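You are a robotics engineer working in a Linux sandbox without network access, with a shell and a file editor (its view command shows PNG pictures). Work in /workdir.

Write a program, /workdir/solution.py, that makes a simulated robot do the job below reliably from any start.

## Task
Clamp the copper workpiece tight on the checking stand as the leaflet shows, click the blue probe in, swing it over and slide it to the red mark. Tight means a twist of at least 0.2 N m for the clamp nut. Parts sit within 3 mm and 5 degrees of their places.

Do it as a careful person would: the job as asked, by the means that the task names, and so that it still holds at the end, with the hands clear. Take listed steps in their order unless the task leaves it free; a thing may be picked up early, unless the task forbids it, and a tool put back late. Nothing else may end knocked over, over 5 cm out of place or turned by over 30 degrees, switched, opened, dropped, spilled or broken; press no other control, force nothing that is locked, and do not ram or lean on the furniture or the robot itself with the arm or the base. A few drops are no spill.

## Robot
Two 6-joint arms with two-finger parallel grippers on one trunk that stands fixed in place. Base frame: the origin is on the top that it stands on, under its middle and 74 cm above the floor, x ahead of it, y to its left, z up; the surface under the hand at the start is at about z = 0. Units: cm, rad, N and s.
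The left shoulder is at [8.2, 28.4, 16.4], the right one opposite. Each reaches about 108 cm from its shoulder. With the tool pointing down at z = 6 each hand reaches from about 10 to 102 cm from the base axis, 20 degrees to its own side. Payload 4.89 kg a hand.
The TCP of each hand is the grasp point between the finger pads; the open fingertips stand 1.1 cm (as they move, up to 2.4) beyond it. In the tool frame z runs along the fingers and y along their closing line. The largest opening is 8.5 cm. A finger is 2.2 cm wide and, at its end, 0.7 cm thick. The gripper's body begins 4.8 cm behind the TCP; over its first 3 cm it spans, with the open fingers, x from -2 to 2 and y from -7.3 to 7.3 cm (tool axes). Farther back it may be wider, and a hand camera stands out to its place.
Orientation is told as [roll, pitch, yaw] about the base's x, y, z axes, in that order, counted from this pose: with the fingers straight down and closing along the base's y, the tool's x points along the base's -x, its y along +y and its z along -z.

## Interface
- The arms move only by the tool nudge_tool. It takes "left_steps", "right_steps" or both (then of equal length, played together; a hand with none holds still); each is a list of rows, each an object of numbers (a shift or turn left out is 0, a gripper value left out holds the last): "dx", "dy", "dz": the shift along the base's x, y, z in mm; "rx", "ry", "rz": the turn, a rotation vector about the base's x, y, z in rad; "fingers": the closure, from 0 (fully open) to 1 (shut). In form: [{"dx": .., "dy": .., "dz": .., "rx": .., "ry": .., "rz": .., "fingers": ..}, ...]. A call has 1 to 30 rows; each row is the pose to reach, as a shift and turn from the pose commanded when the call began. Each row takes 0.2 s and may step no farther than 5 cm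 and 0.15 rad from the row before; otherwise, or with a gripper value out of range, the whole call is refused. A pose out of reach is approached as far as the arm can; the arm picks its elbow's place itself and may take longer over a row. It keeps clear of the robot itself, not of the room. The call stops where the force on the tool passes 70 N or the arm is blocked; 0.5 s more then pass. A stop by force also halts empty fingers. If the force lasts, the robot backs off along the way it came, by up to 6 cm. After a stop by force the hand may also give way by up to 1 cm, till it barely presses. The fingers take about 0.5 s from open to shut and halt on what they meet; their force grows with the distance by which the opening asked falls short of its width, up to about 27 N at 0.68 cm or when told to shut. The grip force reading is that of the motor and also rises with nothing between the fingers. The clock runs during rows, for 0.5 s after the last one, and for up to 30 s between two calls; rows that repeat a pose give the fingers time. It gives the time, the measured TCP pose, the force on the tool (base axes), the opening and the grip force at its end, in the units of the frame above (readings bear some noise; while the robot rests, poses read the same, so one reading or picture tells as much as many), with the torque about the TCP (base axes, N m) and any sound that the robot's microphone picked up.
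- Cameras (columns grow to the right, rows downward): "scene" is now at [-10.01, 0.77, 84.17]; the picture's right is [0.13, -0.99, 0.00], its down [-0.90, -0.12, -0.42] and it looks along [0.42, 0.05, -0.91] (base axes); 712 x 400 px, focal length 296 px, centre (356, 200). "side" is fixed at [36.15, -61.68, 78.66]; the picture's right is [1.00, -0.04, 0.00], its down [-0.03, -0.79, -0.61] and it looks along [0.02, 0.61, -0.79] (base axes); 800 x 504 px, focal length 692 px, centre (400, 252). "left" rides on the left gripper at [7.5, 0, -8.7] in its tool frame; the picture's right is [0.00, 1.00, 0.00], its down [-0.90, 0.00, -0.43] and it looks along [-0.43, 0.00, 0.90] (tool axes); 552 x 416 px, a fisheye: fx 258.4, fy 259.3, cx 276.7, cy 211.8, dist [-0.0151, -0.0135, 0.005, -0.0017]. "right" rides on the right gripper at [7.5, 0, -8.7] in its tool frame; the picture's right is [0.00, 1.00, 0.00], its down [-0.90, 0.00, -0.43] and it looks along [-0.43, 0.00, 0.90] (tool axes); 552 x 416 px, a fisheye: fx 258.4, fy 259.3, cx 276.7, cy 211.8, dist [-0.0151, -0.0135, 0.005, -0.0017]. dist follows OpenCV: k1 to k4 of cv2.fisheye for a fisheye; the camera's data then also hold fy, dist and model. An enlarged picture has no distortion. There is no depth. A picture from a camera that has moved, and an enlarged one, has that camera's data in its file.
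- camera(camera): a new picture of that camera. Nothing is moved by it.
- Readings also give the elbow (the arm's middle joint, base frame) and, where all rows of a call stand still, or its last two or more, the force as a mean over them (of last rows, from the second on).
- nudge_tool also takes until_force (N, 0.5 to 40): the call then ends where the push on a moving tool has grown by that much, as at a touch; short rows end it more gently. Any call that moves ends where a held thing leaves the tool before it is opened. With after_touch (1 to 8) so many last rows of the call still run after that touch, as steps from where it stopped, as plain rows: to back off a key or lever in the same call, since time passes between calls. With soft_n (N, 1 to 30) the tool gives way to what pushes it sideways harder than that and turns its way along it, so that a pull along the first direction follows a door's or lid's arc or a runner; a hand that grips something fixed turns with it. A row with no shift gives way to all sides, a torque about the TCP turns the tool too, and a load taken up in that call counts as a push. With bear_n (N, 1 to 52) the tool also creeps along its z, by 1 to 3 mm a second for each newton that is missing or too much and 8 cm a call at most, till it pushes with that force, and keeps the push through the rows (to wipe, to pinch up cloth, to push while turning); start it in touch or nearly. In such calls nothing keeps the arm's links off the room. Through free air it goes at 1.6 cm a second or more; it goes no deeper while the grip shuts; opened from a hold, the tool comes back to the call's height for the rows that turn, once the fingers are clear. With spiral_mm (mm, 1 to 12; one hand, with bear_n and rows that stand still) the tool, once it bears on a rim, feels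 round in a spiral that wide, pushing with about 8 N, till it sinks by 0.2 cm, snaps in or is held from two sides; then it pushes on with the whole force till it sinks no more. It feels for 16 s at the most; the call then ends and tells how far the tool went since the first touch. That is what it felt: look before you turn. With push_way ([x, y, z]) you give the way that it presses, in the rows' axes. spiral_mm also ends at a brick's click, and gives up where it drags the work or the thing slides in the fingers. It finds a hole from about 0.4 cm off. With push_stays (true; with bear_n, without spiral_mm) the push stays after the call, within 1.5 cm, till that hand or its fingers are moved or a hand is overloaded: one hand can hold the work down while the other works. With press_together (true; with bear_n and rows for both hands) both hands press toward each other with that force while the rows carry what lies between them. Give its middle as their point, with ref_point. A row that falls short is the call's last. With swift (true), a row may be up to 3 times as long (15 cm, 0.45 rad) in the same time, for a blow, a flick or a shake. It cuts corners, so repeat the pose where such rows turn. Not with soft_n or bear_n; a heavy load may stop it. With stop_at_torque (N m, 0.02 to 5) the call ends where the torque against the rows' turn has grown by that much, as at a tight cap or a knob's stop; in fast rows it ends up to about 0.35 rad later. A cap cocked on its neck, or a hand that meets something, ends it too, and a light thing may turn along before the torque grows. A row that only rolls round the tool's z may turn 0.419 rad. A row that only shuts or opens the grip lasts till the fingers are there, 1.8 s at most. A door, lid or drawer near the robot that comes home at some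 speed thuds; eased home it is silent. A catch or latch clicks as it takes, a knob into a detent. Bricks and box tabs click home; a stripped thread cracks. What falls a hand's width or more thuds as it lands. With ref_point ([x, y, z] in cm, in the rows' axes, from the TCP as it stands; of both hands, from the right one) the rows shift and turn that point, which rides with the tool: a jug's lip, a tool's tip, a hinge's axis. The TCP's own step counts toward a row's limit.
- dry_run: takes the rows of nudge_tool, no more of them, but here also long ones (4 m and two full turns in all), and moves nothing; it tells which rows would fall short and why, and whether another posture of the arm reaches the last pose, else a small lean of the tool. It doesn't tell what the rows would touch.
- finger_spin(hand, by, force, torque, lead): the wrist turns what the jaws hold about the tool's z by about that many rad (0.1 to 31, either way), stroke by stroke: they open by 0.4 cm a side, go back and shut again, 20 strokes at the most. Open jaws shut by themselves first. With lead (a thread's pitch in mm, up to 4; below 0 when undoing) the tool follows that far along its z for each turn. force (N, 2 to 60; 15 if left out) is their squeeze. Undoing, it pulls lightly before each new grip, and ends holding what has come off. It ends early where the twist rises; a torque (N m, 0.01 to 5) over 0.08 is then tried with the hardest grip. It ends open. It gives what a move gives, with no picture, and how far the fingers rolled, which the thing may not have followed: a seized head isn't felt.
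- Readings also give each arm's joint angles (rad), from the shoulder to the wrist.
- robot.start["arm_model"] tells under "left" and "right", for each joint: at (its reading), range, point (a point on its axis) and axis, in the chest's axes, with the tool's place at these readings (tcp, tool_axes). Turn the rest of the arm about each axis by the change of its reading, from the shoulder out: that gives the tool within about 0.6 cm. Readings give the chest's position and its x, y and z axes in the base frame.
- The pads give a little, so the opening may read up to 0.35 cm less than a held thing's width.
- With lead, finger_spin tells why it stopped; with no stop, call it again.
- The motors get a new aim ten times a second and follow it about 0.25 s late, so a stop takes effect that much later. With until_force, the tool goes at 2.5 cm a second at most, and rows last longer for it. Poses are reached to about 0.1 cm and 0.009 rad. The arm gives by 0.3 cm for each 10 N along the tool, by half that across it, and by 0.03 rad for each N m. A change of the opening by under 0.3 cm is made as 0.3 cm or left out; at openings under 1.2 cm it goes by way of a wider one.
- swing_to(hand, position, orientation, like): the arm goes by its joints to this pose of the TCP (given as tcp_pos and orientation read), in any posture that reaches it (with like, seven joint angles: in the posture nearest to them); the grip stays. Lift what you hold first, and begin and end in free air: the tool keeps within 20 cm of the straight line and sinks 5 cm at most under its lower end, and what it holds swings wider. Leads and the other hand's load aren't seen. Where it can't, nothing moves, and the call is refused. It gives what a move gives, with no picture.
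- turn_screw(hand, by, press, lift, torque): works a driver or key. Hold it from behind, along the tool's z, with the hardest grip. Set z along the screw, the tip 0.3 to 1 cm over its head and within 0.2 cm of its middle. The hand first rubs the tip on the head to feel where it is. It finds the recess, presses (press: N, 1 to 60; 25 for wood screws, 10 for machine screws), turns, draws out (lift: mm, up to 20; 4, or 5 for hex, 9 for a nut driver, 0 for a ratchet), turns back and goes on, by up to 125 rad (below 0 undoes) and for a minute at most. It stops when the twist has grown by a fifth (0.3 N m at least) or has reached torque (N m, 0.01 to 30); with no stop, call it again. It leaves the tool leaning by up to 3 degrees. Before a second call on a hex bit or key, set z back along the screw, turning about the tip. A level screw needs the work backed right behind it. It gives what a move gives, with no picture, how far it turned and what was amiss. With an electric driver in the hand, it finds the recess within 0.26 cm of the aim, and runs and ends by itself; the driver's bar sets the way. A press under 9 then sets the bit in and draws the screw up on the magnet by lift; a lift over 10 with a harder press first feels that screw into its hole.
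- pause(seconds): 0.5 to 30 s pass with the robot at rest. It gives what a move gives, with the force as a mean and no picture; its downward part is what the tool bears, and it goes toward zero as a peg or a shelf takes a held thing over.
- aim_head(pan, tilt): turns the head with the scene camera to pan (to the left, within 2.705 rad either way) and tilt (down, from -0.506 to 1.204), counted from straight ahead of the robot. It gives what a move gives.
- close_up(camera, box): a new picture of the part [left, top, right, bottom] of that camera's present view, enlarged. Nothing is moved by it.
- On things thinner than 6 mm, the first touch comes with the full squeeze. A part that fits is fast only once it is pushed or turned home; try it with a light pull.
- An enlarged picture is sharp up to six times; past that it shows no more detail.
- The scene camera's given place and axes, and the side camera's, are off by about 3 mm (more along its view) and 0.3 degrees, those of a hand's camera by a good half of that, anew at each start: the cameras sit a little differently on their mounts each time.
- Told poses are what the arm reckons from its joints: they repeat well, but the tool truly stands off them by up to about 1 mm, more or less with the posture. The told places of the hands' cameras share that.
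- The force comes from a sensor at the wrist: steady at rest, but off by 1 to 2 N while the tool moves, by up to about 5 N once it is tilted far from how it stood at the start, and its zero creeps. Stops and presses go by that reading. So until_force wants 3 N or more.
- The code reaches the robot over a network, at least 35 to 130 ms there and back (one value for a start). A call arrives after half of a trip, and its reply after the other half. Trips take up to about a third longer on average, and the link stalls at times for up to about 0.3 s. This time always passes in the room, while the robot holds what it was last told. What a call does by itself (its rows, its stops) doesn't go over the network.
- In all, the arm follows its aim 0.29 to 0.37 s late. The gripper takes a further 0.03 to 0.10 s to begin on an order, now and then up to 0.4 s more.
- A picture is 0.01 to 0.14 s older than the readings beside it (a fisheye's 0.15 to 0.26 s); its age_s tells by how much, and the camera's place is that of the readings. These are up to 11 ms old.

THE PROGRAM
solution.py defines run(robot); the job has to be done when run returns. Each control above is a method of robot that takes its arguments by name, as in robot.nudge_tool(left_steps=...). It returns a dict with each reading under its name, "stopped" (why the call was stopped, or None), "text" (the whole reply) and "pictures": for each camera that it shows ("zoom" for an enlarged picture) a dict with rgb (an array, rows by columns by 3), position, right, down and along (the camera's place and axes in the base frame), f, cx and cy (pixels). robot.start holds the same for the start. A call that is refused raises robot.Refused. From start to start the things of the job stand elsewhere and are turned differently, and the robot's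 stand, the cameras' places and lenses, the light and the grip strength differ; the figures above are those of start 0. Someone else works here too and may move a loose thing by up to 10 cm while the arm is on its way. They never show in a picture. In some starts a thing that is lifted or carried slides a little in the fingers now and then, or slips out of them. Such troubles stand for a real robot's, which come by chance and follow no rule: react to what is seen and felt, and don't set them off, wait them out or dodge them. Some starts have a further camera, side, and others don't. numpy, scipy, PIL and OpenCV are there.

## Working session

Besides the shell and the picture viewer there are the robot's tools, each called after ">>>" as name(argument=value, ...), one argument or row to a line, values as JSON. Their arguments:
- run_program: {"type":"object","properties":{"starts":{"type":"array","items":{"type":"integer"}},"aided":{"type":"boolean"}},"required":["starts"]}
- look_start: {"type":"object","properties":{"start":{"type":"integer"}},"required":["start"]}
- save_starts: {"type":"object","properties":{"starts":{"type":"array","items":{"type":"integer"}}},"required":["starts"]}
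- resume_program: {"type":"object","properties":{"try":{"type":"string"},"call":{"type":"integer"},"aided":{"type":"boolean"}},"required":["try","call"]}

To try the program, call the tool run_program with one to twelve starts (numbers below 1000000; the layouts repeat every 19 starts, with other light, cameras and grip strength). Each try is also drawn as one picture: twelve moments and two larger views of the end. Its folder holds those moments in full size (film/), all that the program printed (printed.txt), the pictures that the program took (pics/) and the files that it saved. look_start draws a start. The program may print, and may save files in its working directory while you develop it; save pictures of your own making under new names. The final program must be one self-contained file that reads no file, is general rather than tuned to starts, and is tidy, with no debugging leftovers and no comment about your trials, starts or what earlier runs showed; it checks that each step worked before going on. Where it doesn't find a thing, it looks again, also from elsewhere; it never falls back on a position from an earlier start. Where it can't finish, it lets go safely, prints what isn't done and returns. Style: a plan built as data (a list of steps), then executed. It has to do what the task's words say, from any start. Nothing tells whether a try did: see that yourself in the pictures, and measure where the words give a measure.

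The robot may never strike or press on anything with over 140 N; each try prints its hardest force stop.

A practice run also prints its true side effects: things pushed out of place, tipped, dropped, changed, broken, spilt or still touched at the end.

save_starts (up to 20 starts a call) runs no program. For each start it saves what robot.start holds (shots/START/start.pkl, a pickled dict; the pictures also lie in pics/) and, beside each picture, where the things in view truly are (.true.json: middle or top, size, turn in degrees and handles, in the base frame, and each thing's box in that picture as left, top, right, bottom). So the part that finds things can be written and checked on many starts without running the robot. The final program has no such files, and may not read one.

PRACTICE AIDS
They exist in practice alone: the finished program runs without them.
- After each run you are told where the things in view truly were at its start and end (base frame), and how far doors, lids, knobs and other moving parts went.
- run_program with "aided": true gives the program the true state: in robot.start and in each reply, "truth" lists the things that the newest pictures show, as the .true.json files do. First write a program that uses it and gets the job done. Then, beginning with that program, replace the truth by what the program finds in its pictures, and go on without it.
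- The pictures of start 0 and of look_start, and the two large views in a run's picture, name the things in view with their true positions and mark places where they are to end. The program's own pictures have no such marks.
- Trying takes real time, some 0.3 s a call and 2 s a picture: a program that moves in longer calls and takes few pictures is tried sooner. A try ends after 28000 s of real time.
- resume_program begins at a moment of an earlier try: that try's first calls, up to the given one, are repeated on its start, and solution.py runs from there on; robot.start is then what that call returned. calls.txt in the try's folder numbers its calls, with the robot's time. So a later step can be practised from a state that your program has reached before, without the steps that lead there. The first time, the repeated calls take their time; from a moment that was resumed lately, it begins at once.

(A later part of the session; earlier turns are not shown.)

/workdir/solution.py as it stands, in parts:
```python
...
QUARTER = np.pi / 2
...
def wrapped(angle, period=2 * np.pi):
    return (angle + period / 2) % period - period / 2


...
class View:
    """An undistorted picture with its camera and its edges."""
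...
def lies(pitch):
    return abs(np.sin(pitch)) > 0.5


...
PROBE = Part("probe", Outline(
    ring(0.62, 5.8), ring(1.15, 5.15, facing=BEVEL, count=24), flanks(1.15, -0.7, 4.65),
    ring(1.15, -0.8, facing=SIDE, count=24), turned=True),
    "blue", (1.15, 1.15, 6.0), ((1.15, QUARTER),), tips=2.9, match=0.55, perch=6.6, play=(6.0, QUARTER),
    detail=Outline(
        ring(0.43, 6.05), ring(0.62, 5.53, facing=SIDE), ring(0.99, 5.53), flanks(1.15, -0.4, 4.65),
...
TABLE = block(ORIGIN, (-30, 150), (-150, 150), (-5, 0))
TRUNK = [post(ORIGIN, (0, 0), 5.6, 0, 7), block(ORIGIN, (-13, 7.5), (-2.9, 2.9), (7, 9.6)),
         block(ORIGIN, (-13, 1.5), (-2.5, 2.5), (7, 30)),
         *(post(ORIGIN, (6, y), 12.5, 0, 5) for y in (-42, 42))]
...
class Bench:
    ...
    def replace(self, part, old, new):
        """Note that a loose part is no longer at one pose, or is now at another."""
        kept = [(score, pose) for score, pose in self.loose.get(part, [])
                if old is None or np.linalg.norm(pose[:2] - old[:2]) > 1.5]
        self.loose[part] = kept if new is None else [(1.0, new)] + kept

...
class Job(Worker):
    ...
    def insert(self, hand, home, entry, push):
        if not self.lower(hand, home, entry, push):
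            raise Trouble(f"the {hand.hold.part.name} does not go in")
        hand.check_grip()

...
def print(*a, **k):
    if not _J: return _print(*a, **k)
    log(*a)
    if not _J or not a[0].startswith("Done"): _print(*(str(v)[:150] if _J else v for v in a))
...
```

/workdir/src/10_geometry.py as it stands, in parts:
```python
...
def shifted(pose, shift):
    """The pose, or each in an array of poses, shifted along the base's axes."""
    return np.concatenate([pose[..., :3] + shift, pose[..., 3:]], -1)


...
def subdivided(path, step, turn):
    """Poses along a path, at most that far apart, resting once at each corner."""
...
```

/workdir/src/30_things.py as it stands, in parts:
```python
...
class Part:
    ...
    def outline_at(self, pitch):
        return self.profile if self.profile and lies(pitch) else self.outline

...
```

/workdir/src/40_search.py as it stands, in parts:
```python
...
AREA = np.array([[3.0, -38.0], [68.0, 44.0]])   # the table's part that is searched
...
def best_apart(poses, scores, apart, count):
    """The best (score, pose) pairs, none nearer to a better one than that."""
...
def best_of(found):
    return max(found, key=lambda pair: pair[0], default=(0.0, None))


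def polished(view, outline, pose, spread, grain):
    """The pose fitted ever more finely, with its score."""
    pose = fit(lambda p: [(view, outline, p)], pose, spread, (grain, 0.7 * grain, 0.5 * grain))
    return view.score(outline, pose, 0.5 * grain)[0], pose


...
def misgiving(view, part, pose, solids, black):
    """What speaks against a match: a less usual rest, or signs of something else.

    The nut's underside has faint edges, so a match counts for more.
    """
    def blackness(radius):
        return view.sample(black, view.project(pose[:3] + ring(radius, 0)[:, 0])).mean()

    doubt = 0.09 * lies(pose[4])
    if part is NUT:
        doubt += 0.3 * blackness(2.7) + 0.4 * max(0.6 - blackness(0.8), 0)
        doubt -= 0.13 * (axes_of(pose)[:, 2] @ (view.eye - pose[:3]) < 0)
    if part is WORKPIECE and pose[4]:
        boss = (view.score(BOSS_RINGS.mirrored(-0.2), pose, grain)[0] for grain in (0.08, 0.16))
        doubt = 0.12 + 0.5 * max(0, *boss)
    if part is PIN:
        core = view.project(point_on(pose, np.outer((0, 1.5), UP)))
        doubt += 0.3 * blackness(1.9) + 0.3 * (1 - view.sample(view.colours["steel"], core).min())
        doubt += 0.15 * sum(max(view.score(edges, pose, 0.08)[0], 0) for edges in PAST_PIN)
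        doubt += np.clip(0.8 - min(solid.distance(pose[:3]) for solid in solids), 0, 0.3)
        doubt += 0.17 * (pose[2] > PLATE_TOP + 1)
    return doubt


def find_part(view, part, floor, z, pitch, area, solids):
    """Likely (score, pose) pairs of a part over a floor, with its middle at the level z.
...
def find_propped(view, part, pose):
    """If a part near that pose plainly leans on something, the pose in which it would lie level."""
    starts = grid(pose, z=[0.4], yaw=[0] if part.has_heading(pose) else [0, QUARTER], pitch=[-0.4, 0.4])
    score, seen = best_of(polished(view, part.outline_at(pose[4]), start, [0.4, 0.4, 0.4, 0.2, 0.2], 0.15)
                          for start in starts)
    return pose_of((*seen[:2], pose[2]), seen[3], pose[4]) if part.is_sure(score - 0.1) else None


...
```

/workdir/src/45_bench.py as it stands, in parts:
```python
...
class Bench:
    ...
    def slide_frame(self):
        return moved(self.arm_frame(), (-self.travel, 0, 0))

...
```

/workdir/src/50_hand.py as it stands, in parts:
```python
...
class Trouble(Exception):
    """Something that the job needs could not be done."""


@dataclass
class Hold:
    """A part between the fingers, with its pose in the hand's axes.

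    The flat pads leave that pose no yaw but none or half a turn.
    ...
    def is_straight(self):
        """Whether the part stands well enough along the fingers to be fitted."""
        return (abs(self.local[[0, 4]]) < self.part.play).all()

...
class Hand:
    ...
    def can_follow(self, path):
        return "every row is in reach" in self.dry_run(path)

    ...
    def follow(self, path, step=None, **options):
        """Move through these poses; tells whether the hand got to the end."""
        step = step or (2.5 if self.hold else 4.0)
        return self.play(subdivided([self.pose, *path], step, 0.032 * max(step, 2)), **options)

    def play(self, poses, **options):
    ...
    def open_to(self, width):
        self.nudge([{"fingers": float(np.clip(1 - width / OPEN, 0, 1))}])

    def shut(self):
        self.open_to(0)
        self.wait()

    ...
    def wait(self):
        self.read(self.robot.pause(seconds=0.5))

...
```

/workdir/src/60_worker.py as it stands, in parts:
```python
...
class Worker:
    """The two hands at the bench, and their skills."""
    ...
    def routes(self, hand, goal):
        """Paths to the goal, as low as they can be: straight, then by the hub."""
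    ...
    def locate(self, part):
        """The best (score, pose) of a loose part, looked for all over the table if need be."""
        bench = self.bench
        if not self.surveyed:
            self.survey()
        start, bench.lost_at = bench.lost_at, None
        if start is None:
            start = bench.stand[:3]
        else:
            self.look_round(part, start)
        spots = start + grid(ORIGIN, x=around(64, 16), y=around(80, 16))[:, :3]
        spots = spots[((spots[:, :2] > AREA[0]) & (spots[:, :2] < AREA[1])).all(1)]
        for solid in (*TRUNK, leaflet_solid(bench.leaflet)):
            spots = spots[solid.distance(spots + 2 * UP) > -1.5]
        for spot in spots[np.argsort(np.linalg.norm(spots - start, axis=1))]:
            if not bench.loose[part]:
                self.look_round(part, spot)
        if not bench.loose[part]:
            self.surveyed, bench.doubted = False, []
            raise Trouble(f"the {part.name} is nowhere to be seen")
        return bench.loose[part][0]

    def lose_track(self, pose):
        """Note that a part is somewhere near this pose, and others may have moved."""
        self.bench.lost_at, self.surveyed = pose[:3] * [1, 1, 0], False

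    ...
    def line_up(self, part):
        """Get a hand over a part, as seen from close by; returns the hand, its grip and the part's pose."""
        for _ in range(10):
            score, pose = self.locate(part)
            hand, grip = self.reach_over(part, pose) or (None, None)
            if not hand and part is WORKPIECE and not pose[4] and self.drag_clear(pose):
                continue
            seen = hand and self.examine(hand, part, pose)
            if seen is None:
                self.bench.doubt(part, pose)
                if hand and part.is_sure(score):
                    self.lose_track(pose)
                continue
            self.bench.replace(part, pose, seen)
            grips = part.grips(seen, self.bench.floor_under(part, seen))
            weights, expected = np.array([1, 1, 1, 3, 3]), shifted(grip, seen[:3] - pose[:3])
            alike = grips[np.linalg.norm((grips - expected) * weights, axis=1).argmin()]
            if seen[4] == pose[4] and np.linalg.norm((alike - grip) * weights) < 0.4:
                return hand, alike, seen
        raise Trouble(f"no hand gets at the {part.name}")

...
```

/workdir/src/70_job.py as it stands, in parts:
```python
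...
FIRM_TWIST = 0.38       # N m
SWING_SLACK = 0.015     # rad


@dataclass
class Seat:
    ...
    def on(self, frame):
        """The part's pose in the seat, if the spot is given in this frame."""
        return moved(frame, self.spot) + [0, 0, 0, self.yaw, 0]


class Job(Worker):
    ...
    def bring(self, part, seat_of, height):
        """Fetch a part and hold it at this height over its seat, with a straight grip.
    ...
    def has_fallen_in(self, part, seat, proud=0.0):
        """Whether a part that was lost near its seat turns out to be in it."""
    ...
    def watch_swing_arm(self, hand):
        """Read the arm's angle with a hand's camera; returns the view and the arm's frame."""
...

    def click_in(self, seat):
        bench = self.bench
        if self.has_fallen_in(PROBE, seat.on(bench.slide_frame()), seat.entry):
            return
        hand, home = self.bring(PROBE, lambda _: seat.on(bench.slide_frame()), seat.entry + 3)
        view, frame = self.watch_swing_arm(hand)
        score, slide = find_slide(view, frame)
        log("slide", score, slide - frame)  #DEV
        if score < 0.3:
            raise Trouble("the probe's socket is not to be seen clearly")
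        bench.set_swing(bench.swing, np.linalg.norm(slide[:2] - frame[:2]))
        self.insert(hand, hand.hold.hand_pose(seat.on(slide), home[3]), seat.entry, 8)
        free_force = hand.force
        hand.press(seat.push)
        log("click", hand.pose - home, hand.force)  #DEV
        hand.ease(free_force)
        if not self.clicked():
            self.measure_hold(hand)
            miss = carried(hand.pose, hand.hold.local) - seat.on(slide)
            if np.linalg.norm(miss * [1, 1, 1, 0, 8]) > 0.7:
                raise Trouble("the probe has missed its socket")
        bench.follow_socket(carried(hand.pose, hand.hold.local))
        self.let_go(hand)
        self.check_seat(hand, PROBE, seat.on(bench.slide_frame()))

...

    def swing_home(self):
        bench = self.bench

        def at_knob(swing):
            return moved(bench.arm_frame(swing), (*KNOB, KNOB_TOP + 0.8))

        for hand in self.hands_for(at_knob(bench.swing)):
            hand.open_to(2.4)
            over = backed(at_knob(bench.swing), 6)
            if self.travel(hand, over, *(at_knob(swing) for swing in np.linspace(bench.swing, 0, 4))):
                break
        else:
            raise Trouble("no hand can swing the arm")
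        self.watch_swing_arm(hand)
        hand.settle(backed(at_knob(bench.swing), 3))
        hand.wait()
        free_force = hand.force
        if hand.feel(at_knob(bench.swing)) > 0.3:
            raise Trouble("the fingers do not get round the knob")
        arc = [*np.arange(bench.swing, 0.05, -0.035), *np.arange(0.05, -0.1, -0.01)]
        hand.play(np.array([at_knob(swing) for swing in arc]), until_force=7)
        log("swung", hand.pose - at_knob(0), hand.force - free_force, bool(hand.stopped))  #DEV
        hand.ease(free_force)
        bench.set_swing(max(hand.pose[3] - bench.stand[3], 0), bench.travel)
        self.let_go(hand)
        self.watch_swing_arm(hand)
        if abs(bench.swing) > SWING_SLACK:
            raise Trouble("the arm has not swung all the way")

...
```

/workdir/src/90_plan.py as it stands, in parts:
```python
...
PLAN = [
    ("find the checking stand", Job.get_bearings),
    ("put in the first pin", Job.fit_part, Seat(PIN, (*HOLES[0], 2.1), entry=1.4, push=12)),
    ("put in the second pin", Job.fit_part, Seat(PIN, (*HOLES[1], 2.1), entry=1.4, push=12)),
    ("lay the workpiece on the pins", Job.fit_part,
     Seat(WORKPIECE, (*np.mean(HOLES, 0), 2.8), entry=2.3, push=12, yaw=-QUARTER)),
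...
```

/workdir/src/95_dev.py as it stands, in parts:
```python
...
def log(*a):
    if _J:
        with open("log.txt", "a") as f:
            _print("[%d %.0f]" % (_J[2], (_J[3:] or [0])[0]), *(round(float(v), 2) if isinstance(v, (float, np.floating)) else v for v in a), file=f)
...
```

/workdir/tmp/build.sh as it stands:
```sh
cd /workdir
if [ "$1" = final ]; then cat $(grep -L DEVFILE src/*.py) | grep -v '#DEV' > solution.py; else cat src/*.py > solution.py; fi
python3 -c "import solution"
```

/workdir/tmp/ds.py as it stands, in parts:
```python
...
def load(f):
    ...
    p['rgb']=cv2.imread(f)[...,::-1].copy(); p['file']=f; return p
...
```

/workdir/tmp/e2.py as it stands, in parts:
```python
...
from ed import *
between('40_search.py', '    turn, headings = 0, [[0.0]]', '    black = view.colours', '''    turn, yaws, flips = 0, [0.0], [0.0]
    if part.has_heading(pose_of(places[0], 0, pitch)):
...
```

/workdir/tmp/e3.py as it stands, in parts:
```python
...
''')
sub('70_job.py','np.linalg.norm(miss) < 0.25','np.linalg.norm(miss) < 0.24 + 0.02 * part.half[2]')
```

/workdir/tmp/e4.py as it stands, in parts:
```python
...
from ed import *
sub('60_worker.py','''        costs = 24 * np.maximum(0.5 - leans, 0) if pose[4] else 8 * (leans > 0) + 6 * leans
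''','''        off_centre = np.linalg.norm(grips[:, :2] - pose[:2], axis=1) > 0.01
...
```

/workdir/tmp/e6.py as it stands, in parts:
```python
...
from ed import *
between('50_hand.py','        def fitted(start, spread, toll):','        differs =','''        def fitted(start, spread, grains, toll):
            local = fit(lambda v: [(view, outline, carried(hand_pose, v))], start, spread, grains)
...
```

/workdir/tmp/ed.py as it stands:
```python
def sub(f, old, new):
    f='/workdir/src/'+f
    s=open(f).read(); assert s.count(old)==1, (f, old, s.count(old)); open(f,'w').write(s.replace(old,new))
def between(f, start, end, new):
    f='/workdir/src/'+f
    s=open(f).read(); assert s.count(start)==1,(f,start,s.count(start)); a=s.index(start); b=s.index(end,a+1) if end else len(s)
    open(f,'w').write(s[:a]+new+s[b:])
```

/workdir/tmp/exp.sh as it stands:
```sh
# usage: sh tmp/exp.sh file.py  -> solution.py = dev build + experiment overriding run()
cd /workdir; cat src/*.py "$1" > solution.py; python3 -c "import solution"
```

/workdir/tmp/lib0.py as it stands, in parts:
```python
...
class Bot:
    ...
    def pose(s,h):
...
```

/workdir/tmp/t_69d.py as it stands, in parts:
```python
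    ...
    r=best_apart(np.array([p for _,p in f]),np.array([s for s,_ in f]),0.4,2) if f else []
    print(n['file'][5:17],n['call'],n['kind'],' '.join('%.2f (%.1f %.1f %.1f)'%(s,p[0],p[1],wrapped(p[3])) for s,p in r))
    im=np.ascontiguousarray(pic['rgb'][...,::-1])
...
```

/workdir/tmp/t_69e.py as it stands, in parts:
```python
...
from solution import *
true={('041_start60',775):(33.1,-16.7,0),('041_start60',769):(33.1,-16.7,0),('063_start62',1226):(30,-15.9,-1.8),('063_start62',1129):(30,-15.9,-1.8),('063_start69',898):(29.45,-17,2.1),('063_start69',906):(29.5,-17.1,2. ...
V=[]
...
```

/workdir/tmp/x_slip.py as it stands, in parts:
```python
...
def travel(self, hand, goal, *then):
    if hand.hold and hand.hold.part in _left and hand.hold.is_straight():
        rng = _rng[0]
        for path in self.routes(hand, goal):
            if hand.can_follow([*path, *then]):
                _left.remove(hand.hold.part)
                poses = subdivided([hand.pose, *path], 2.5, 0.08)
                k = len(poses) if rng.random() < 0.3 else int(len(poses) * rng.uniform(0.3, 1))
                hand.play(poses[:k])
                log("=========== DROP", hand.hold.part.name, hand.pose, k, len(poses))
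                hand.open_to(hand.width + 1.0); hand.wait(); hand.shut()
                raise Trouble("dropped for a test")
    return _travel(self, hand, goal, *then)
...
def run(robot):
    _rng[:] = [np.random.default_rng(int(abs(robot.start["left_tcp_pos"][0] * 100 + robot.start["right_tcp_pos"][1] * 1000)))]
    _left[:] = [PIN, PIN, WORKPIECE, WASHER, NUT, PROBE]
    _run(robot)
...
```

View /workdir/tmp/m.png

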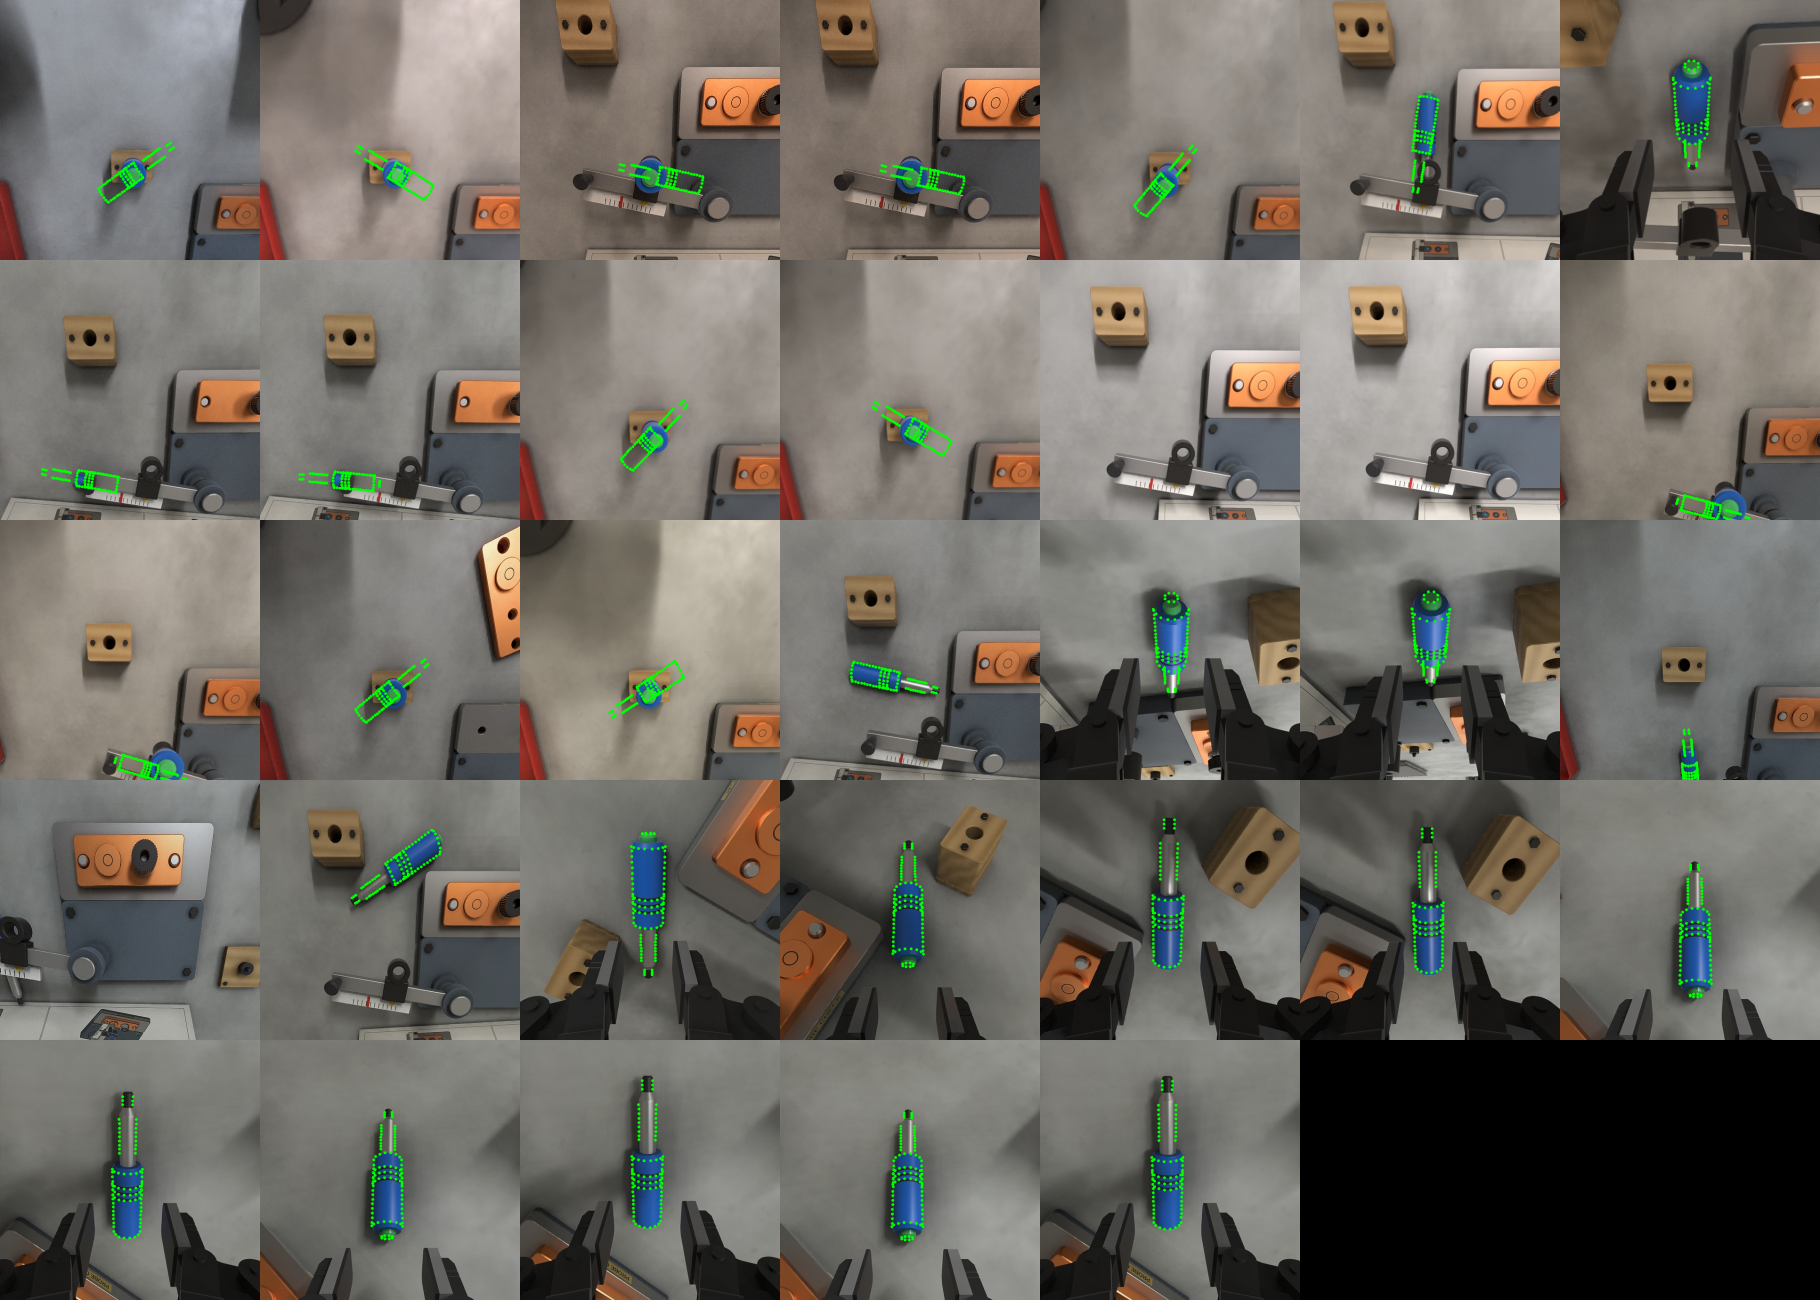

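```bash
cd /workdir; python3 - <<'E'
import sys; sys.path.insert(0,'tmp')
from ed import *
sub('40_search.py','''    The nut's underside has faint edges, so a match counts for more.
''','''    The nut's underside has faint edges and the probe's profile many, so a match counts for more.
''')
sub('40_search.py','''    doubt = 0.09 * lies(pose[4])
''','''    doubt = lies(pose[4]) * (-0.1 if part is PROBE else 0.09)
''')
E
sh tmp/build.sh
for d in runs/*; do f=$d/log.txt; [ -f $f ] || continue; if ! grep -q "DROP" $f; then grep -H -E "Setback.*(left the tool|slipped)" $f | sed -E 's/.*trying to ([^:]*):.*/\1/'; fi; done | sort | uniq -c
n=0; for d in runs/*; do f=$d/log.txt; [ -f $f ] || continue; if ! grep -q "DROP" $f && grep -q "Done: slide" $f; then n=$((n+1)); fi; done; echo full real runs $n
for d in runs/*; do f=$d/log.txt; [ -f $f ] || continue; if ! grep -q "DROP" $f; then grep -H -E "Setback.*probe.*" $f | cut -c1-200; fi; done | head -20
cat > tmp/t_67.py <<'E'
import sys,json,glob,numpy as np,cv2
sys.path.insert(0,'/workdir')
from solution import *
for run,lo,hi in (('063_start69',877,892),('063_start62',1108,1126),('063_start67',990,1070)):
    for f in sorted(glob.glob(f'runs/{run}/pics/*_zoom.json'),key=lambda f:int(f.split('/')[-1].split('_')[0])):
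        c=int(f.split('/')[-1].split('_')[0])
        if not lo<=c<=hi: continue
        pic=json.load(open(f)); pic={k:np.array(v) if isinstance(v,list) else v for k,v in pic.items()}
        pic['rgb']=cv2.imread(f.replace('.json','.png'))[...,::-1]
        v=View(pic)
        f=find_part(v,PROBE,TABLE,1.15,QUARTER,AREA,TRUNK)
        r=best_apart(np.array([p for _,p in f]),np.array([s for s,_ in f]),0.4,2) if f else []
        print(run,c,v.eye.round(),' '.join('%.2f (%.1f %.1f %.1f)'%(s,p[0],p[1],wrapped(p[3])) for s,p in r))
E
python3 tmp/t_67.py
```

```text
      3 lay the workpiece on the pins
      1 put in the first pin
      3 put in the second pin
      6 put the probe in its socket
      1 put the washer on the stud
      3 screw the nut on
full real runs 47
runs/040_start47/log.txt:[425 950] Setback while trying to put the probe in its socket: the probe has slipped in the fingers.
runs/040_start53/log.txt:[314 713] Setback while trying to put the probe in its socket: the probe is not in its place.
runs/040_start53/log.txt:[458 868] Setback while trying to put the probe in its socket: the probe is nowhere to be seen.
runs/040_start53/log.txt:[639 1025] Setback while trying to put the probe in its socket: the probe is nowhere to be seen.
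runs/040_start53/log.txt:[821 1186] Setback while trying to put the probe in its socket: the probe is nowhere to be seen.
runs/040_start53/log.txt:[1002 1346] Setback while trying to put the probe in its socket: the probe is nowhere to be seen.
runs/040_start53/log.txt:[1183 1505] Setback while trying to put the probe in its socket: the probe is nowhere to be seen.
runs/040_start53/log.txt:[1364 1666] Setback while trying to put the probe in its socket: the probe is nowhere to be seen.
runs/040_start53/log.txt:[1545 1826] Setback while trying to put the probe in its socket: the probe is nowhere to be seen.
runs/045_start200/log.txt:[314 724] Setback while trying to put the probe in its socket: the probe does not go in.
runs/045_start200/log.txt:[319 728] Setback while trying to put the probe in its socket: the right hand was stopped on its way: stopped in row 7 (right hand): the held thing left the tool; the command
runs/045_start200/log.txt:[484 921] Setback while trying to put the probe in its socket: the probe is nowhere to be seen.
runs/045_start200/log.txt:[643 1118] Setback while trying to put the probe in its socket: the probe is nowhere to be seen.
runs/045_start200/log.txt:[799 1308] Setback while trying to put the probe in its socket: the probe is nowhere to be seen.
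runs/045_start200/log.txt:[955 1498] Setback while trying to put the probe in its socket: the probe is nowhere to be seen.
runs/045_start200/log.txt:[1112 1690] Setback while trying to put the probe in its socket: the probe is nowhere to be seen.
runs/045_start200/log.txt:[1268 1881] Setback while trying to put the probe in its socket: the probe is nowhere to be seen.
runs/048_start1/log.txt:[100 150] Setback while trying to put the probe in its socket: the part has slipped out of the fingers.
runs/048_start14/log.txt:[80 117] Setback while trying to put the probe in its socket: the probe has slipped in the fingers.
runs/048_start14/log.txt:[140 204] Setback while trying to put the probe in its socket: the part has slipped out of the fingers.
063_start69 892 [30.  3. 22.] 
063_start67 994 [30.  2. 22.] 
063_start67 1020 [38.  1. 22.] 
063_start67 1029 [ 20. -23.  28.] 0.30 (31.8 -21.9 -0.5) 0.23 (30.1 -21.6 -2.0)
063_start67 1040 [ 20. -23.  27.] 0.45 (42.3 -24.7 -0.0) 0.45 (41.7 -24.7 -0.0)
063_start67 1058 [-10.   0.  84.] 0.41 (43.0 -22.3 -3.1) 0.37 (41.9 -22.4 0.3)
063_start67 1059 [-10.   0.  84.] 
063_start67 1060 [-10.   0.  84.] 
063_start67 1061 [-10.   0.  84.] 0.58 (43.0 -22.3 -3.1) 0.40 (41.8 -22.4 -3.0)
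063_start67 1062 [-10.   0.  84.] 
063_start67 1063 [-10.   0.  84.] 0.41 (43.0 -22.3 -3.1) 0.30 (41.7 -22.4 0.2)
063_start67 1064 [-10.   0.  84.] 
```

```bash
cd /workdir; python3 - <<'E'
import sys; sys.path.insert(0,'tmp')
from ed import *
sub('50_hand.py','''could not be done."""

''','''could not be done."""


class OutOfReach(Trouble):
    """A part is not to be found, or no hand gets at it."""

''')
sub('60_worker.py','''raise Trouble(f"the {part.name} is nowhere to be seen")''','''raise OutOfReach(f"the {part.name} is nowhere to be seen")''')
sub('60_worker.py','''raise Trouble(f"no hand gets at the {part.name}")''','''raise OutOfReach(f"no hand gets at the {part.name}")''')
sub('70_job.py','''SWING_SLACK = 0.015     # rad
''','''SWING_SLACK = 0.015     # rad
HALF_SWUNG = 0.65       # rad
''')
sub('70_job.py','''    def click_in(self, seat):
        bench = self.bench
        if self.has_fallen_in(PROBE, seat.on(bench.slide_frame()), seat.entry):
            return
        hand, home = self.bring(PROBE, lambda _: seat.on(bench.slide_frame()), seat.entry + 3)
''','''    def bring_probe(self, seat):
        """Fetch the probe; if it may have fallen under the swing arm, turn that aside."""
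        bench = self.bench
        try:
            return self.bring(PROBE, lambda _: seat.on(bench.slide_frame()), seat.entry + 3)
        except OutOfReach:
            if bench.swing > 1.5 * HALF_SWUNG:
                self.lose_track(seat.on(bench.slide_frame()))
                bench.doubted = []
                self.swing_toward(HALF_SWUNG)
            raise

    def click_in(self, seat):
        bench = self.bench
        if self.has_fallen_in(PROBE, seat.on(bench.slide_frame()), seat.entry):
            return
        hand, home = self.bring_probe(seat)
''')
sub('70_job.py','''    def swing_home(self):
        bench = self.bench
''','''    def swing_toward(self, goal):
        """Push the arm round by its knob, to that angle or till it meets its stop."""
        bench = self.bench
''')
sub('70_job.py','''np.linspace(bench.swing, 0, 4)''','''np.linspace(bench.swing, goal, 4)''')
sub('70_job.py','''np.arange(bench.swing, 0.05, -0.035), *np.arange(0.05, -0.1, -0.01)]''','''np.arange(bench.swing, goal + 0.15, -0.035), *np.arange(goal + 0.15, goal, -0.01)]''')
sub('70_job.py','''        self.watch_swing_arm(hand)
        if abs(bench.swing) > SWING_SLACK:''','''        self.watch_swing_arm(hand)

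    def swing_home(self):
        self.swing_toward(-0.1)
        if abs(self.bench.swing) > SWING_SLACK:''')
sub('40_search.py','''    score, seen = best_of(polished(view, part.outline_at(pose[4]), start, [0.4, 0.4, 0.4, 0.2, 0.2], 0.15)
                          for start in starts)''','''    outline, spread = part.outline_at(pose[4]), [0.4, 0.4, 0.4, 0.2, 0.2]
    score, seen = best_of(polished(view, outline, start, spread, 0.15) for start in starts)''')
E
cat > tmp/x_probe.py <<'E'


_run, _travel = run, Worker.travel
_left = []
_rng = []
def travel(self, hand, goal, *then):
    if hand.hold and hand.hold.part in _left and hand.hold.is_straight():
        rng = _rng[0]
        for path in self.routes(hand, goal):
            if hand.can_follow([*path, *then]):
                _left.remove(hand.hold.part)
                poses = subdivided([hand.pose, *path], 2.5, 0.08)
                k = int(len(poses) * rng.uniform(0.6, 1))
                hand.play(poses[:k])
                hand.follow([shifted(hand.pose, (*rng.uniform(-1, 3, 1), *rng.uniform(-3, 0, 1), 0))])
                log("=========== DROP", hand.hold.part.name, hand.pose, k, len(poses))
                hand.open_to(hand.width + 1.0); hand.wait(); hand.shut()
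                raise Trouble("dropped for a test")
    return _travel(self, hand, goal, *then)
Worker.travel = travel
def run(robot):
    _rng[:] = [np.random.default_rng(int(abs(robot.start["left_tcp_pos"][0] * 100 + robot.start["right_tcp_pos"][1] * 1000)))]
    _left[:] = [PROBE]
    if len(PLAN) > 9: del PLAN[1:7]; del PLAN[4:6]
    _run(robot)
ATTEMPTS = 5
E
sh tmp/exp.sh tmp/x_probe.py
```

```text
(no output)
```

>>> run_program(
  starts=[71,72,73,74,75,76,77,78],
)

```text
start 71: the program ran to its end; ended at 1383 s after 1060 calls; force stops 0; side effects: none; picture: runs/064_start71/film.png
truly, at the start (base frame, cm): locating pin middle [24.7, 9.5, 1.5], turned -21.0 degrees; locating pin middle [38.6, 10.6, 1.5], turned -158.0 degrees; copper test workpiece middle [17.8, -9.5, 0.8], turned -158.0 degrees; clamp washer middle [44.5, 10.5, 2.1], turned -90.0 degrees; clamp nut middle [28.0, 0.4, 0.8], turned -37.0 degrees; gauging probe middle [27.0, -23.0, 6.6], turned -90.0 degrees; probe leaflet middle [60.6, 3.2, 13.3], turned -93.0 degrees; notebook middle [60.0, 35.0, 0.7], turned -84.0 degrees; probe slide middle [40.9, -16.8, 7.9], slid to 0.0 (shut 0.0, open 4.2); swing arm middle [42.3, -15.3, 8.0], turned to 80.0 degrees (shut 0.0, open 80.0); scrap tray middle [36.0, -45.8, 1.5], turned -90.0 degrees
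truly, at the end (base frame, cm): locating pin middle [24.7, 9.5, 1.5], turned -21.0 degrees; locating pin middle [38.6, 10.6, 1.5], turned -158.0 degrees; copper test workpiece middle [17.8, -9.5, 0.8], turned -158.0 degrees; clamp washer middle [44.5, 10.5, 2.1], turned -90.0 degrees; clamp nut middle [20.5, 5.1, 0.8], turned -39.0 degrees; gauging probe middle [37.5, -23.5, 1.2], turned 96.0 degrees; swing arm middle [39.0, -13.5, 8.0], turned to 39.6 degrees (shut 0.0, open 80.0); probe slide middle [36.9, -13.9, 7.9], slid to 0.0 (shut 0.0, open 4.2); probe leaflet middle [60.6, 3.2, 13.3], turned -93.0 degrees
truly, parts that move: probe slide slides from 0 (shut) to 42 (open) mm: 0 at the start, 0 to 0 on the way, 0 at the end; swing arm turns from 0 (shut) to 80 (open) degrees: 80 at the start, 39.6 to 80 on the way, 39.6 at the end
Setback while trying to put the probe in its socket: dropped for a test.
Setback while trying to put the probe in its socket: the probe is nowhere to be seen.
Setback while trying to put the probe in its socket: the probe is nowhere to be seen.
Setback while trying to put the probe in its socket: the probe is nowhere to be seen.
Setback while trying to put the probe in its socket: the probe is nowhere to be seen.
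Not done: put the probe in its socket; see that the probe has clicked in; swing the probe over.

start 72: the program ran to its end; ended at 889 s after 539 calls; force stops 0; side effects: none; picture: runs/064_start72/film.png
truly, at the start (base frame, cm): locating pin middle [47.0, 18.1, 1.5], turned 130.0 degrees; locating pin middle [24.4, 17.7, 1.5], turned -65.0 degrees; copper test workpiece middle [16.1, 2.7, 0.8], turned 145.0 degrees; clamp washer middle [39.5, 5.5, 2.1], turned -90.0 degrees; clamp nut middle [38.1, 0.5, 0.8], turned 117.0 degrees; gauging probe middle [22.0, -28.0, 6.6], turned -90.0 degrees; probe leaflet middle [56.9, -11.0, 13.3], turned -90.0 degrees; swing arm middle [37.3, -20.3, 8.0], turned to 80.0 degrees (shut 0.0, open 80.0); notebook middle [55.0, 30.0, 0.7], turned -84.0 degrees; probe slide middle [35.9, -21.8, 7.9], slid to 0.0 (shut 0.0, open 4.2)
truly, at the end (base frame, cm): locating pin middle [47.0, 18.1, 1.5], turned 130.0 degrees; locating pin middle [24.4, 17.7, 1.5], turned -65.0 degrees; copper test workpiece middle [16.1, 2.7, 0.8], turned 145.0 degrees; clamp washer middle [39.5, 5.5, 2.1], turned -90.0 degrees; clamp nut middle [38.1, 0.5, 0.8], turned 117.0 degrees; gauging probe middle [22.0, -28.1, 6.6], turned 100.0 degrees; swing arm middle [34.0, -18.5, 8.0], turned to 39.9 degrees (shut 0.0, open 80.0); probe leaflet middle [56.9, -11.0, 13.3], turned -90.0 degrees; probe slide middle [31.9, -18.9, 7.9], slid to 0.0 (shut 0.0, open 4.2); notebook middle [55.0, 30.0, 0.7], turned -84.0 degrees
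truly, parts that move: swing arm turns from 0 (shut) to 80 (open) degrees: 80 at the start, 39.9 to 80 on the way, 39.9 at the end; probe slide slides from 0 (shut) to 42 (open) mm: 0 at the start, 0 to 0 on the way, 0 at the end
Setback while trying to put the probe in its socket: dropped for a test.
Setback while trying to put the probe in its socket: the probe is nowhere to be seen.
Setback while trying to put the probe in its socket: the right hand was stopped on its way: stopped in row 6 (right hand): the held thing left the too
Setback while trying to put the probe in its socket: the probe has slipped in the fingers.
Setback while trying to put the probe in its socket: the swing arm is not to be seen clearly.
Not done: put the probe in its socket; see that the probe has clicked in; swing the probe over.

start 73: the program ran to its end; ended at 687 s after 442 calls; force stops 0; side effects: none; picture: runs/064_start73/film.png
truly, at the start (base frame, cm): locating pin middle [21.8, 13.9, 1.5], turned -20.0 degrees; locating pin middle [49.5, -6.5, 1.5], turned 167.0 degrees; copper test workpiece middle [12.1, 13.4, 0.8], turned -29.0 degrees; clamp washer middle [44.5, 10.5, 2.1], turned -90.0 degrees; clamp nut middle [44.5, 19.1, 0.8], turned 22.0 degrees; gauging probe middle [27.0, -23.0, 6.6], turned -90.0 degrees; notebook middle [60.0, 35.0, 0.7], turned -84.0 degrees; swing arm middle [42.3, -15.3, 8.0], turned to 80.0 degrees (shut 0.0, open 80.0); probe slide middle [40.9, -16.8, 7.9], slid to 0.0 (shut 0.0, open 4.2); probe leaflet middle [61.9, -8.9, 13.3], turned -91.0 degrees
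truly, at the end (base frame, cm): locating pin middle [21.8, 13.9, 1.5], turned -20.0 degrees; locating pin middle [49.5, -6.5, 1.5], turned 167.0 degrees; copper test workpiece middle [12.1, 13.4, 0.8], turned -29.0 degrees; clamp washer middle [44.5, 10.5, 2.1], turned -90.0 degrees; clamp nut middle [44.5, 19.1, 0.8], turned 22.0 degrees; gauging probe middle [35.8, -7.7, 9.8], turned -145.0 degrees; swing arm middle [37.6, -10.1, 8.0], turned to -0.0 degrees (shut 0.0, open 80.0); probe slide middle [35.8, -9.1, 7.9], slid to 0.0 (shut 0.0, open 4.2); probe leaflet middle [61.9, -8.9, 13.3], turned -91.0 degrees
truly, parts that move: swing arm turns from 0 (shut) to 80 (open) degrees: 80 at the start, -0 to 80 on the way, -0 at the end; probe slide slides from 0 (shut) to 42 (open) mm: 0 at the start, 0 to 0 on the way, 0 at the end
Setback while trying to put the probe in its socket: dropped for a test.
Setback while trying to put the probe in its socket: the probe is nowhere to be seen.
Setback while trying to put the probe in its socket: the swing arm is not to be seen clearly.
The job is done.

start 74: the program ran to its end; ended at 1255 s after 819 calls; force stops 0; side effects: none; picture: runs/064_start74/film.png
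truly, at the start (base frame, cm): locating pin middle [27.0, -8.4, 1.5], turned -107.0 degrees; locating pin middle [38.7, 12.3, 1.5], turned 9.0 degrees; copper test workpiece middle [19.0, -2.1, 0.8], turned -94.0 degrees; clamp washer middle [44.5, 10.5, 2.1], turned -90.0 degrees; clamp nut middle [31.7, 7.3, 0.8], turned 102.0 degrees; gauging probe middle [27.0, -23.0, 6.6], turned -90.0 degrees; swing arm middle [42.3, -15.3, 8.0], turned to 80.0 degrees (shut 0.0, open 80.0); probe slide middle [40.9, -16.8, 7.9], slid to 0.0 (shut 0.0, open 4.2); probe leaflet middle [60.6, -3.1, 13.3], turned -90.0 degrees; notebook middle [60.0, 35.0, 0.7], turned -84.0 degrees; scrap tray middle [36.0, -45.8, 1.5], turned -90.0 degrees
truly, at the end (base frame, cm): locating pin middle [27.0, -8.4, 1.5], turned -107.0 degrees; locating pin middle [38.7, 12.3, 1.5], turned 9.0 degrees; copper test workpiece middle [18.4, -2.1, 0.8], turned -91.0 degrees; clamp washer middle [44.5, 10.5, 2.1], turned -90.0 degrees; clamp nut middle [31.7, 7.3, 0.8], turned 102.0 degrees; gauging probe middle [35.8, -7.7, 9.8], turned 43.0 degrees; swing arm middle [37.6, -10.1, 8.0], turned to -0.0 degrees (shut 0.0, open 80.0); probe slide middle [35.8, -9.1, 7.9], slid to 0.0 (shut 0.0, open 4.2); probe leaflet middle [60.6, -3.1, 13.3], turned -90.0 degrees
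truly, parts that move: swing arm turns from 0 (shut) to 80 (open) degrees: 80 at the start, -0 to 80 on the way, -0 at the end; probe slide slides from 0 (shut) to 42 (open) mm: 0 at the start, 0 to 0 on the way, 0 at the end
Setback while trying to put the probe in its socket: dropped for a test.
Setback while trying to put the probe in its socket: the right hand has met something.
Setback while trying to put the probe in its socket: no hand gets at the probe.
The job is done.

start 75: the program ran to its end; ended at 975 s after 716 calls; force stops 0; side effects: none; picture: runs/064_start75/film.png
truly, at the start (base frame, cm): locating pin middle [42.8, 19.0, 1.5], turned -2.0 degrees; locating pin middle [13.8, -17.8, 1.5], turned -48.0 degrees; copper test workpiece middle [9.1, 17.5, 0.8], turned 87.0 degrees; clamp washer middle [39.5, 5.5, 2.1], turned -90.0 degrees; clamp nut middle [19.1, -5.3, 0.8], turned 45.0 degrees; gauging probe middle [22.0, -28.0, 6.6], turned -90.0 degrees; probe leaflet middle [56.4, -3.3, 13.3], turned -91.0 degrees; swing arm middle [37.3, -20.3, 8.0], turned to 80.0 degrees (shut 0.0, open 80.0); notebook middle [55.0, 30.0, 0.7], turned -84.0 degrees; probe slide middle [35.9, -21.8, 7.9], slid to 0.0 (shut 0.0, open 4.2)
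truly, at the end (base frame, cm): locating pin middle [42.8, 19.0, 1.5], turned -2.0 degrees; locating pin middle [13.8, -17.8, 1.5], turned -48.0 degrees; copper test workpiece middle [9.1, 17.5, 0.8], turned 87.0 degrees; clamp washer middle [39.5, 5.5, 2.1], turned -90.0 degrees; clamp nut middle [19.1, -5.3, 0.8], turned 45.0 degrees; gauging probe middle [26.5, -35.0, 1.1], turned -162.0 degrees; swing arm middle [33.9, -18.4, 8.0], turned to 38.9 degrees (shut 0.0, open 80.0); probe slide middle [31.9, -18.8, 7.9], slid to 0.0 (shut 0.0, open 4.2); probe leaflet middle [56.4, -3.3, 13.3], turned -91.0 degrees; notebook middle [55.0, 30.0, 0.7], turned -84.0 degrees
truly, parts that move: swing arm turns from 0 (shut) to 80 (open) degrees: 80 at the start, 38.9 to 80 on the way, 38.9 at the end; probe slide slides from 0 (shut) to 42 (open) mm: 0 at the start, 0 to 0 on the way, 0 at the end
Setback while trying to put the probe in its socket: dropped for a test.
Setback while trying to put the probe in its socket: the probe is nowhere to be seen.
Setback while trying to put the probe in its socket: the fingers did not get round the probe.
Setback while trying to put the probe in its socket: the probe is nowhere to be seen.
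Setback while trying to put the probe in its socket: the fingers did not get round the probe.
Not done: put the probe in its socket; see that the probe has clicked in; swing the probe over.

start 76: the program ran to its end; ended at 364 s after 232 calls; force stops 0; side effects: none; picture: runs/064_start76/film.png
truly, at the start (base frame, cm): locating pin middle [25.7, 2.0, 1.5], turned 126.0 degrees; locating pin middle [15.8, -13.4, 1.5], turned -63.0 degrees; copper test workpiece middle [22.8, -8.9, 0.8], turned -103.0 degrees; clamp washer middle [44.5, 10.5, 2.1], turned -90.0 degrees; clamp nut middle [24.5, 27.4, 0.8], turned -8.0 degrees; gauging probe middle [27.0, -23.0, 6.6], turned -90.0 degrees; probe leaflet middle [57.9, -9.2, 13.3], turned -90.0 degrees; swing arm middle [42.3, -15.3, 8.0], turned to 80.0 degrees (shut 0.0, open 80.0); probe slide middle [40.9, -16.8, 7.9], slid to 0.0 (shut 0.0, open 4.2); notebook middle [60.0, 35.0, 0.7], turned -84.0 degrees; scrap tray middle [36.0, -45.8, 1.5], turned -90.0 degrees
truly, at the end (base frame, cm): locating pin middle [25.7, 2.0, 1.5], turned 126.0 degrees; locating pin middle [15.8, -13.4, 1.5], turned -63.0 degrees; copper test workpiece middle [22.8, -8.9, 0.8], turned -103.0 degrees; clamp washer middle [44.5, 10.5, 2.1], turned -90.0 degrees; clamp nut middle [24.5, 27.4, 0.8], turned -8.0 degrees; gauging probe middle [35.8, -7.7, 9.8], turned 167.0 degrees; probe leaflet middle [57.9, -9.2, 13.3], turned -90.0 degrees; swing arm middle [37.6, -10.1, 8.0], turned to -0.0 degrees (shut 0.0, open 80.0); probe slide middle [35.8, -9.1, 7.9], slid to 0.0 (shut 0.0, open 4.2)
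truly, parts that move: swing arm turns from 0 (shut) to 80 (open) degrees: 80 at the start, -0 to 80 on the way, -0 at the end; probe slide slides from 0 (shut) to 42 (open) mm: 0 at the start, 0 to 0 on the way, 0 at the end
Setback while trying to put the probe in its socket: dropped for a test.
Setback while trying to put the probe in its socket: the swing arm is not to be seen clearly.
The job is done.

start 77: the program ran to its end; ended at 926 s after 704 calls; force stops 0; side effects: none; picture: runs/064_start77/film.png
truly, at the start (base frame, cm): locating pin middle [15.1, -9.7, 1.5], turned 178.0 degrees; locating pin middle [22.9, -2.1, 1.5], turned -150.0 degrees; copper test workpiece middle [17.3, 6.2, 0.8], turned -111.0 degrees; clamp washer middle [44.5, 5.5, 2.1], turned -90.0 degrees; clamp nut middle [36.4, 17.6, 0.8], turned -95.0 degrees; gauging probe middle [27.0, -28.0, 6.6], turned -90.0 degrees; swing arm middle [42.3, -20.3, 8.0], turned to 80.0 degrees (shut 0.0, open 80.0); probe slide middle [40.9, -21.8, 7.9], slid to 0.0 (shut 0.0, open 4.2); probe leaflet middle [60.6, -5.5, 13.3], turned -88.0 degrees; notebook middle [60.0, 30.0, 0.7], turned -84.0 degrees
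truly, at the end (base frame, cm): locating pin middle [15.1, -9.7, 1.5], turned 178.0 degrees; locating pin middle [22.9, -2.1, 1.5], turned -150.0 degrees; copper test workpiece middle [17.3, 6.2, 0.8], turned -111.0 degrees; clamp washer middle [44.5, 5.5, 2.1], turned -90.0 degrees; clamp nut middle [36.4, 17.6, 0.8], turned -95.0 degrees; gauging probe middle [35.7, -40.4, 1.2], turned 94.0 degrees; swing arm middle [38.9, -18.4, 8.0], turned to 38.9 degrees (shut 0.0, open 80.0); probe slide middle [36.9, -18.8, 7.9], slid to 0.0 (shut 0.0, open 4.2); probe leaflet middle [60.6, -5.5, 13.3], turned -88.0 degrees
truly, parts that move: swing arm turns from 0 (shut) to 80 (open) degrees: 80 at the start, 38.9 to 80 on the way, 38.9 at the end; probe slide slides from 0 (shut) to 42 (open) mm: 0 at the start, 0 to 0 on the way, 0 at the end
Setback while trying to put the probe in its socket: dropped for a test.
Setback while trying to put the probe in its socket: the probe is nowhere to be seen.
Setback while trying to put the probe in its socket: the probe is nowhere to be seen.
Setback while trying to put the probe in its socket: the probe is nowhere to be seen.
Setback while trying to put the probe in its socket: the probe is nowhere to be seen.
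Not done: put the probe in its socket; see that the probe has clicked in; swing the probe over.

start 78: the program ran to its end; ended at 400 s after 250 calls; force stops 0; side effects: none; picture: runs/064_start78/film.png
truly, at the start (base frame, cm): locating pin middle [20.2, -3.2, 1.5], turned 68.0 degrees; locating pin middle [29.3, -16.7, 1.5], turned 95.0 degrees; copper test workpiece middle [18.5, 14.2, 0.8], turned -24.0 degrees; clamp washer middle [44.5, 10.5, 2.1], turned -90.0 degrees; clamp nut middle [48.1, 20.5, 0.8], turned -152.0 degrees; gauging probe middle [27.0, -23.0, 6.6], turned -90.0 degrees; probe leaflet middle [57.9, -11.9, 13.3], turned -88.0 degrees; swing arm middle [42.3, -15.3, 8.0], turned to 80.0 degrees (shut 0.0, open 80.0); probe slide middle [40.9, -16.8, 7.9], slid to 0.0 (shut 0.0, open 4.2); notebook middle [60.0, 35.0, 0.7], turned -84.0 degrees
truly, at the end (base frame, cm): locating pin middle [20.2, -3.2, 1.5], turned 68.0 degrees; locating pin middle [29.3, -16.7, 1.5], turned 95.0 degrees; copper test workpiece middle [18.5, 14.2, 0.8], turned -24.0 degrees; clamp washer middle [44.5, 10.5, 2.1], turned -90.0 degrees; clamp nut middle [48.1, 20.5, 0.8], turned -152.0 degrees; gauging probe middle [39.1, -27.9, 1.2], turned -9.0 degrees; probe slide middle [40.9, -16.8, 7.9], slid to 0.0 (shut 0.0, open 4.2); swing arm middle [42.3, -15.3, 8.0], turned to 80.0 degrees (shut 0.0, open 80.0); probe leaflet middle [57.9, -11.9, 13.3], turned -88.0 degrees
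truly, parts that move: swing arm turns from 0 (shut) to 80 (open) degrees: 80 at the start, 80 to 80 on the way, 80 at the end; probe slide slides from 0 (shut) to 42 (open) mm: 0 at the start, 0 to 0 on the way, 0 at the end
Setback while trying to put the probe in its socket: dropped for a test.
Setback while trying to put the probe in its socket: the fingers did not get round the probe.
Setback while trying to put the probe in its socket: the fingers did not get round the probe.
Setback while trying to put the probe in its socket: the fingers did not get round the probe.
Setback while trying to put the probe in its socket: the fingers did not get round the probe.
Not done: put the probe in its socket; see that the probe has clicked in; swing the probe over.
```

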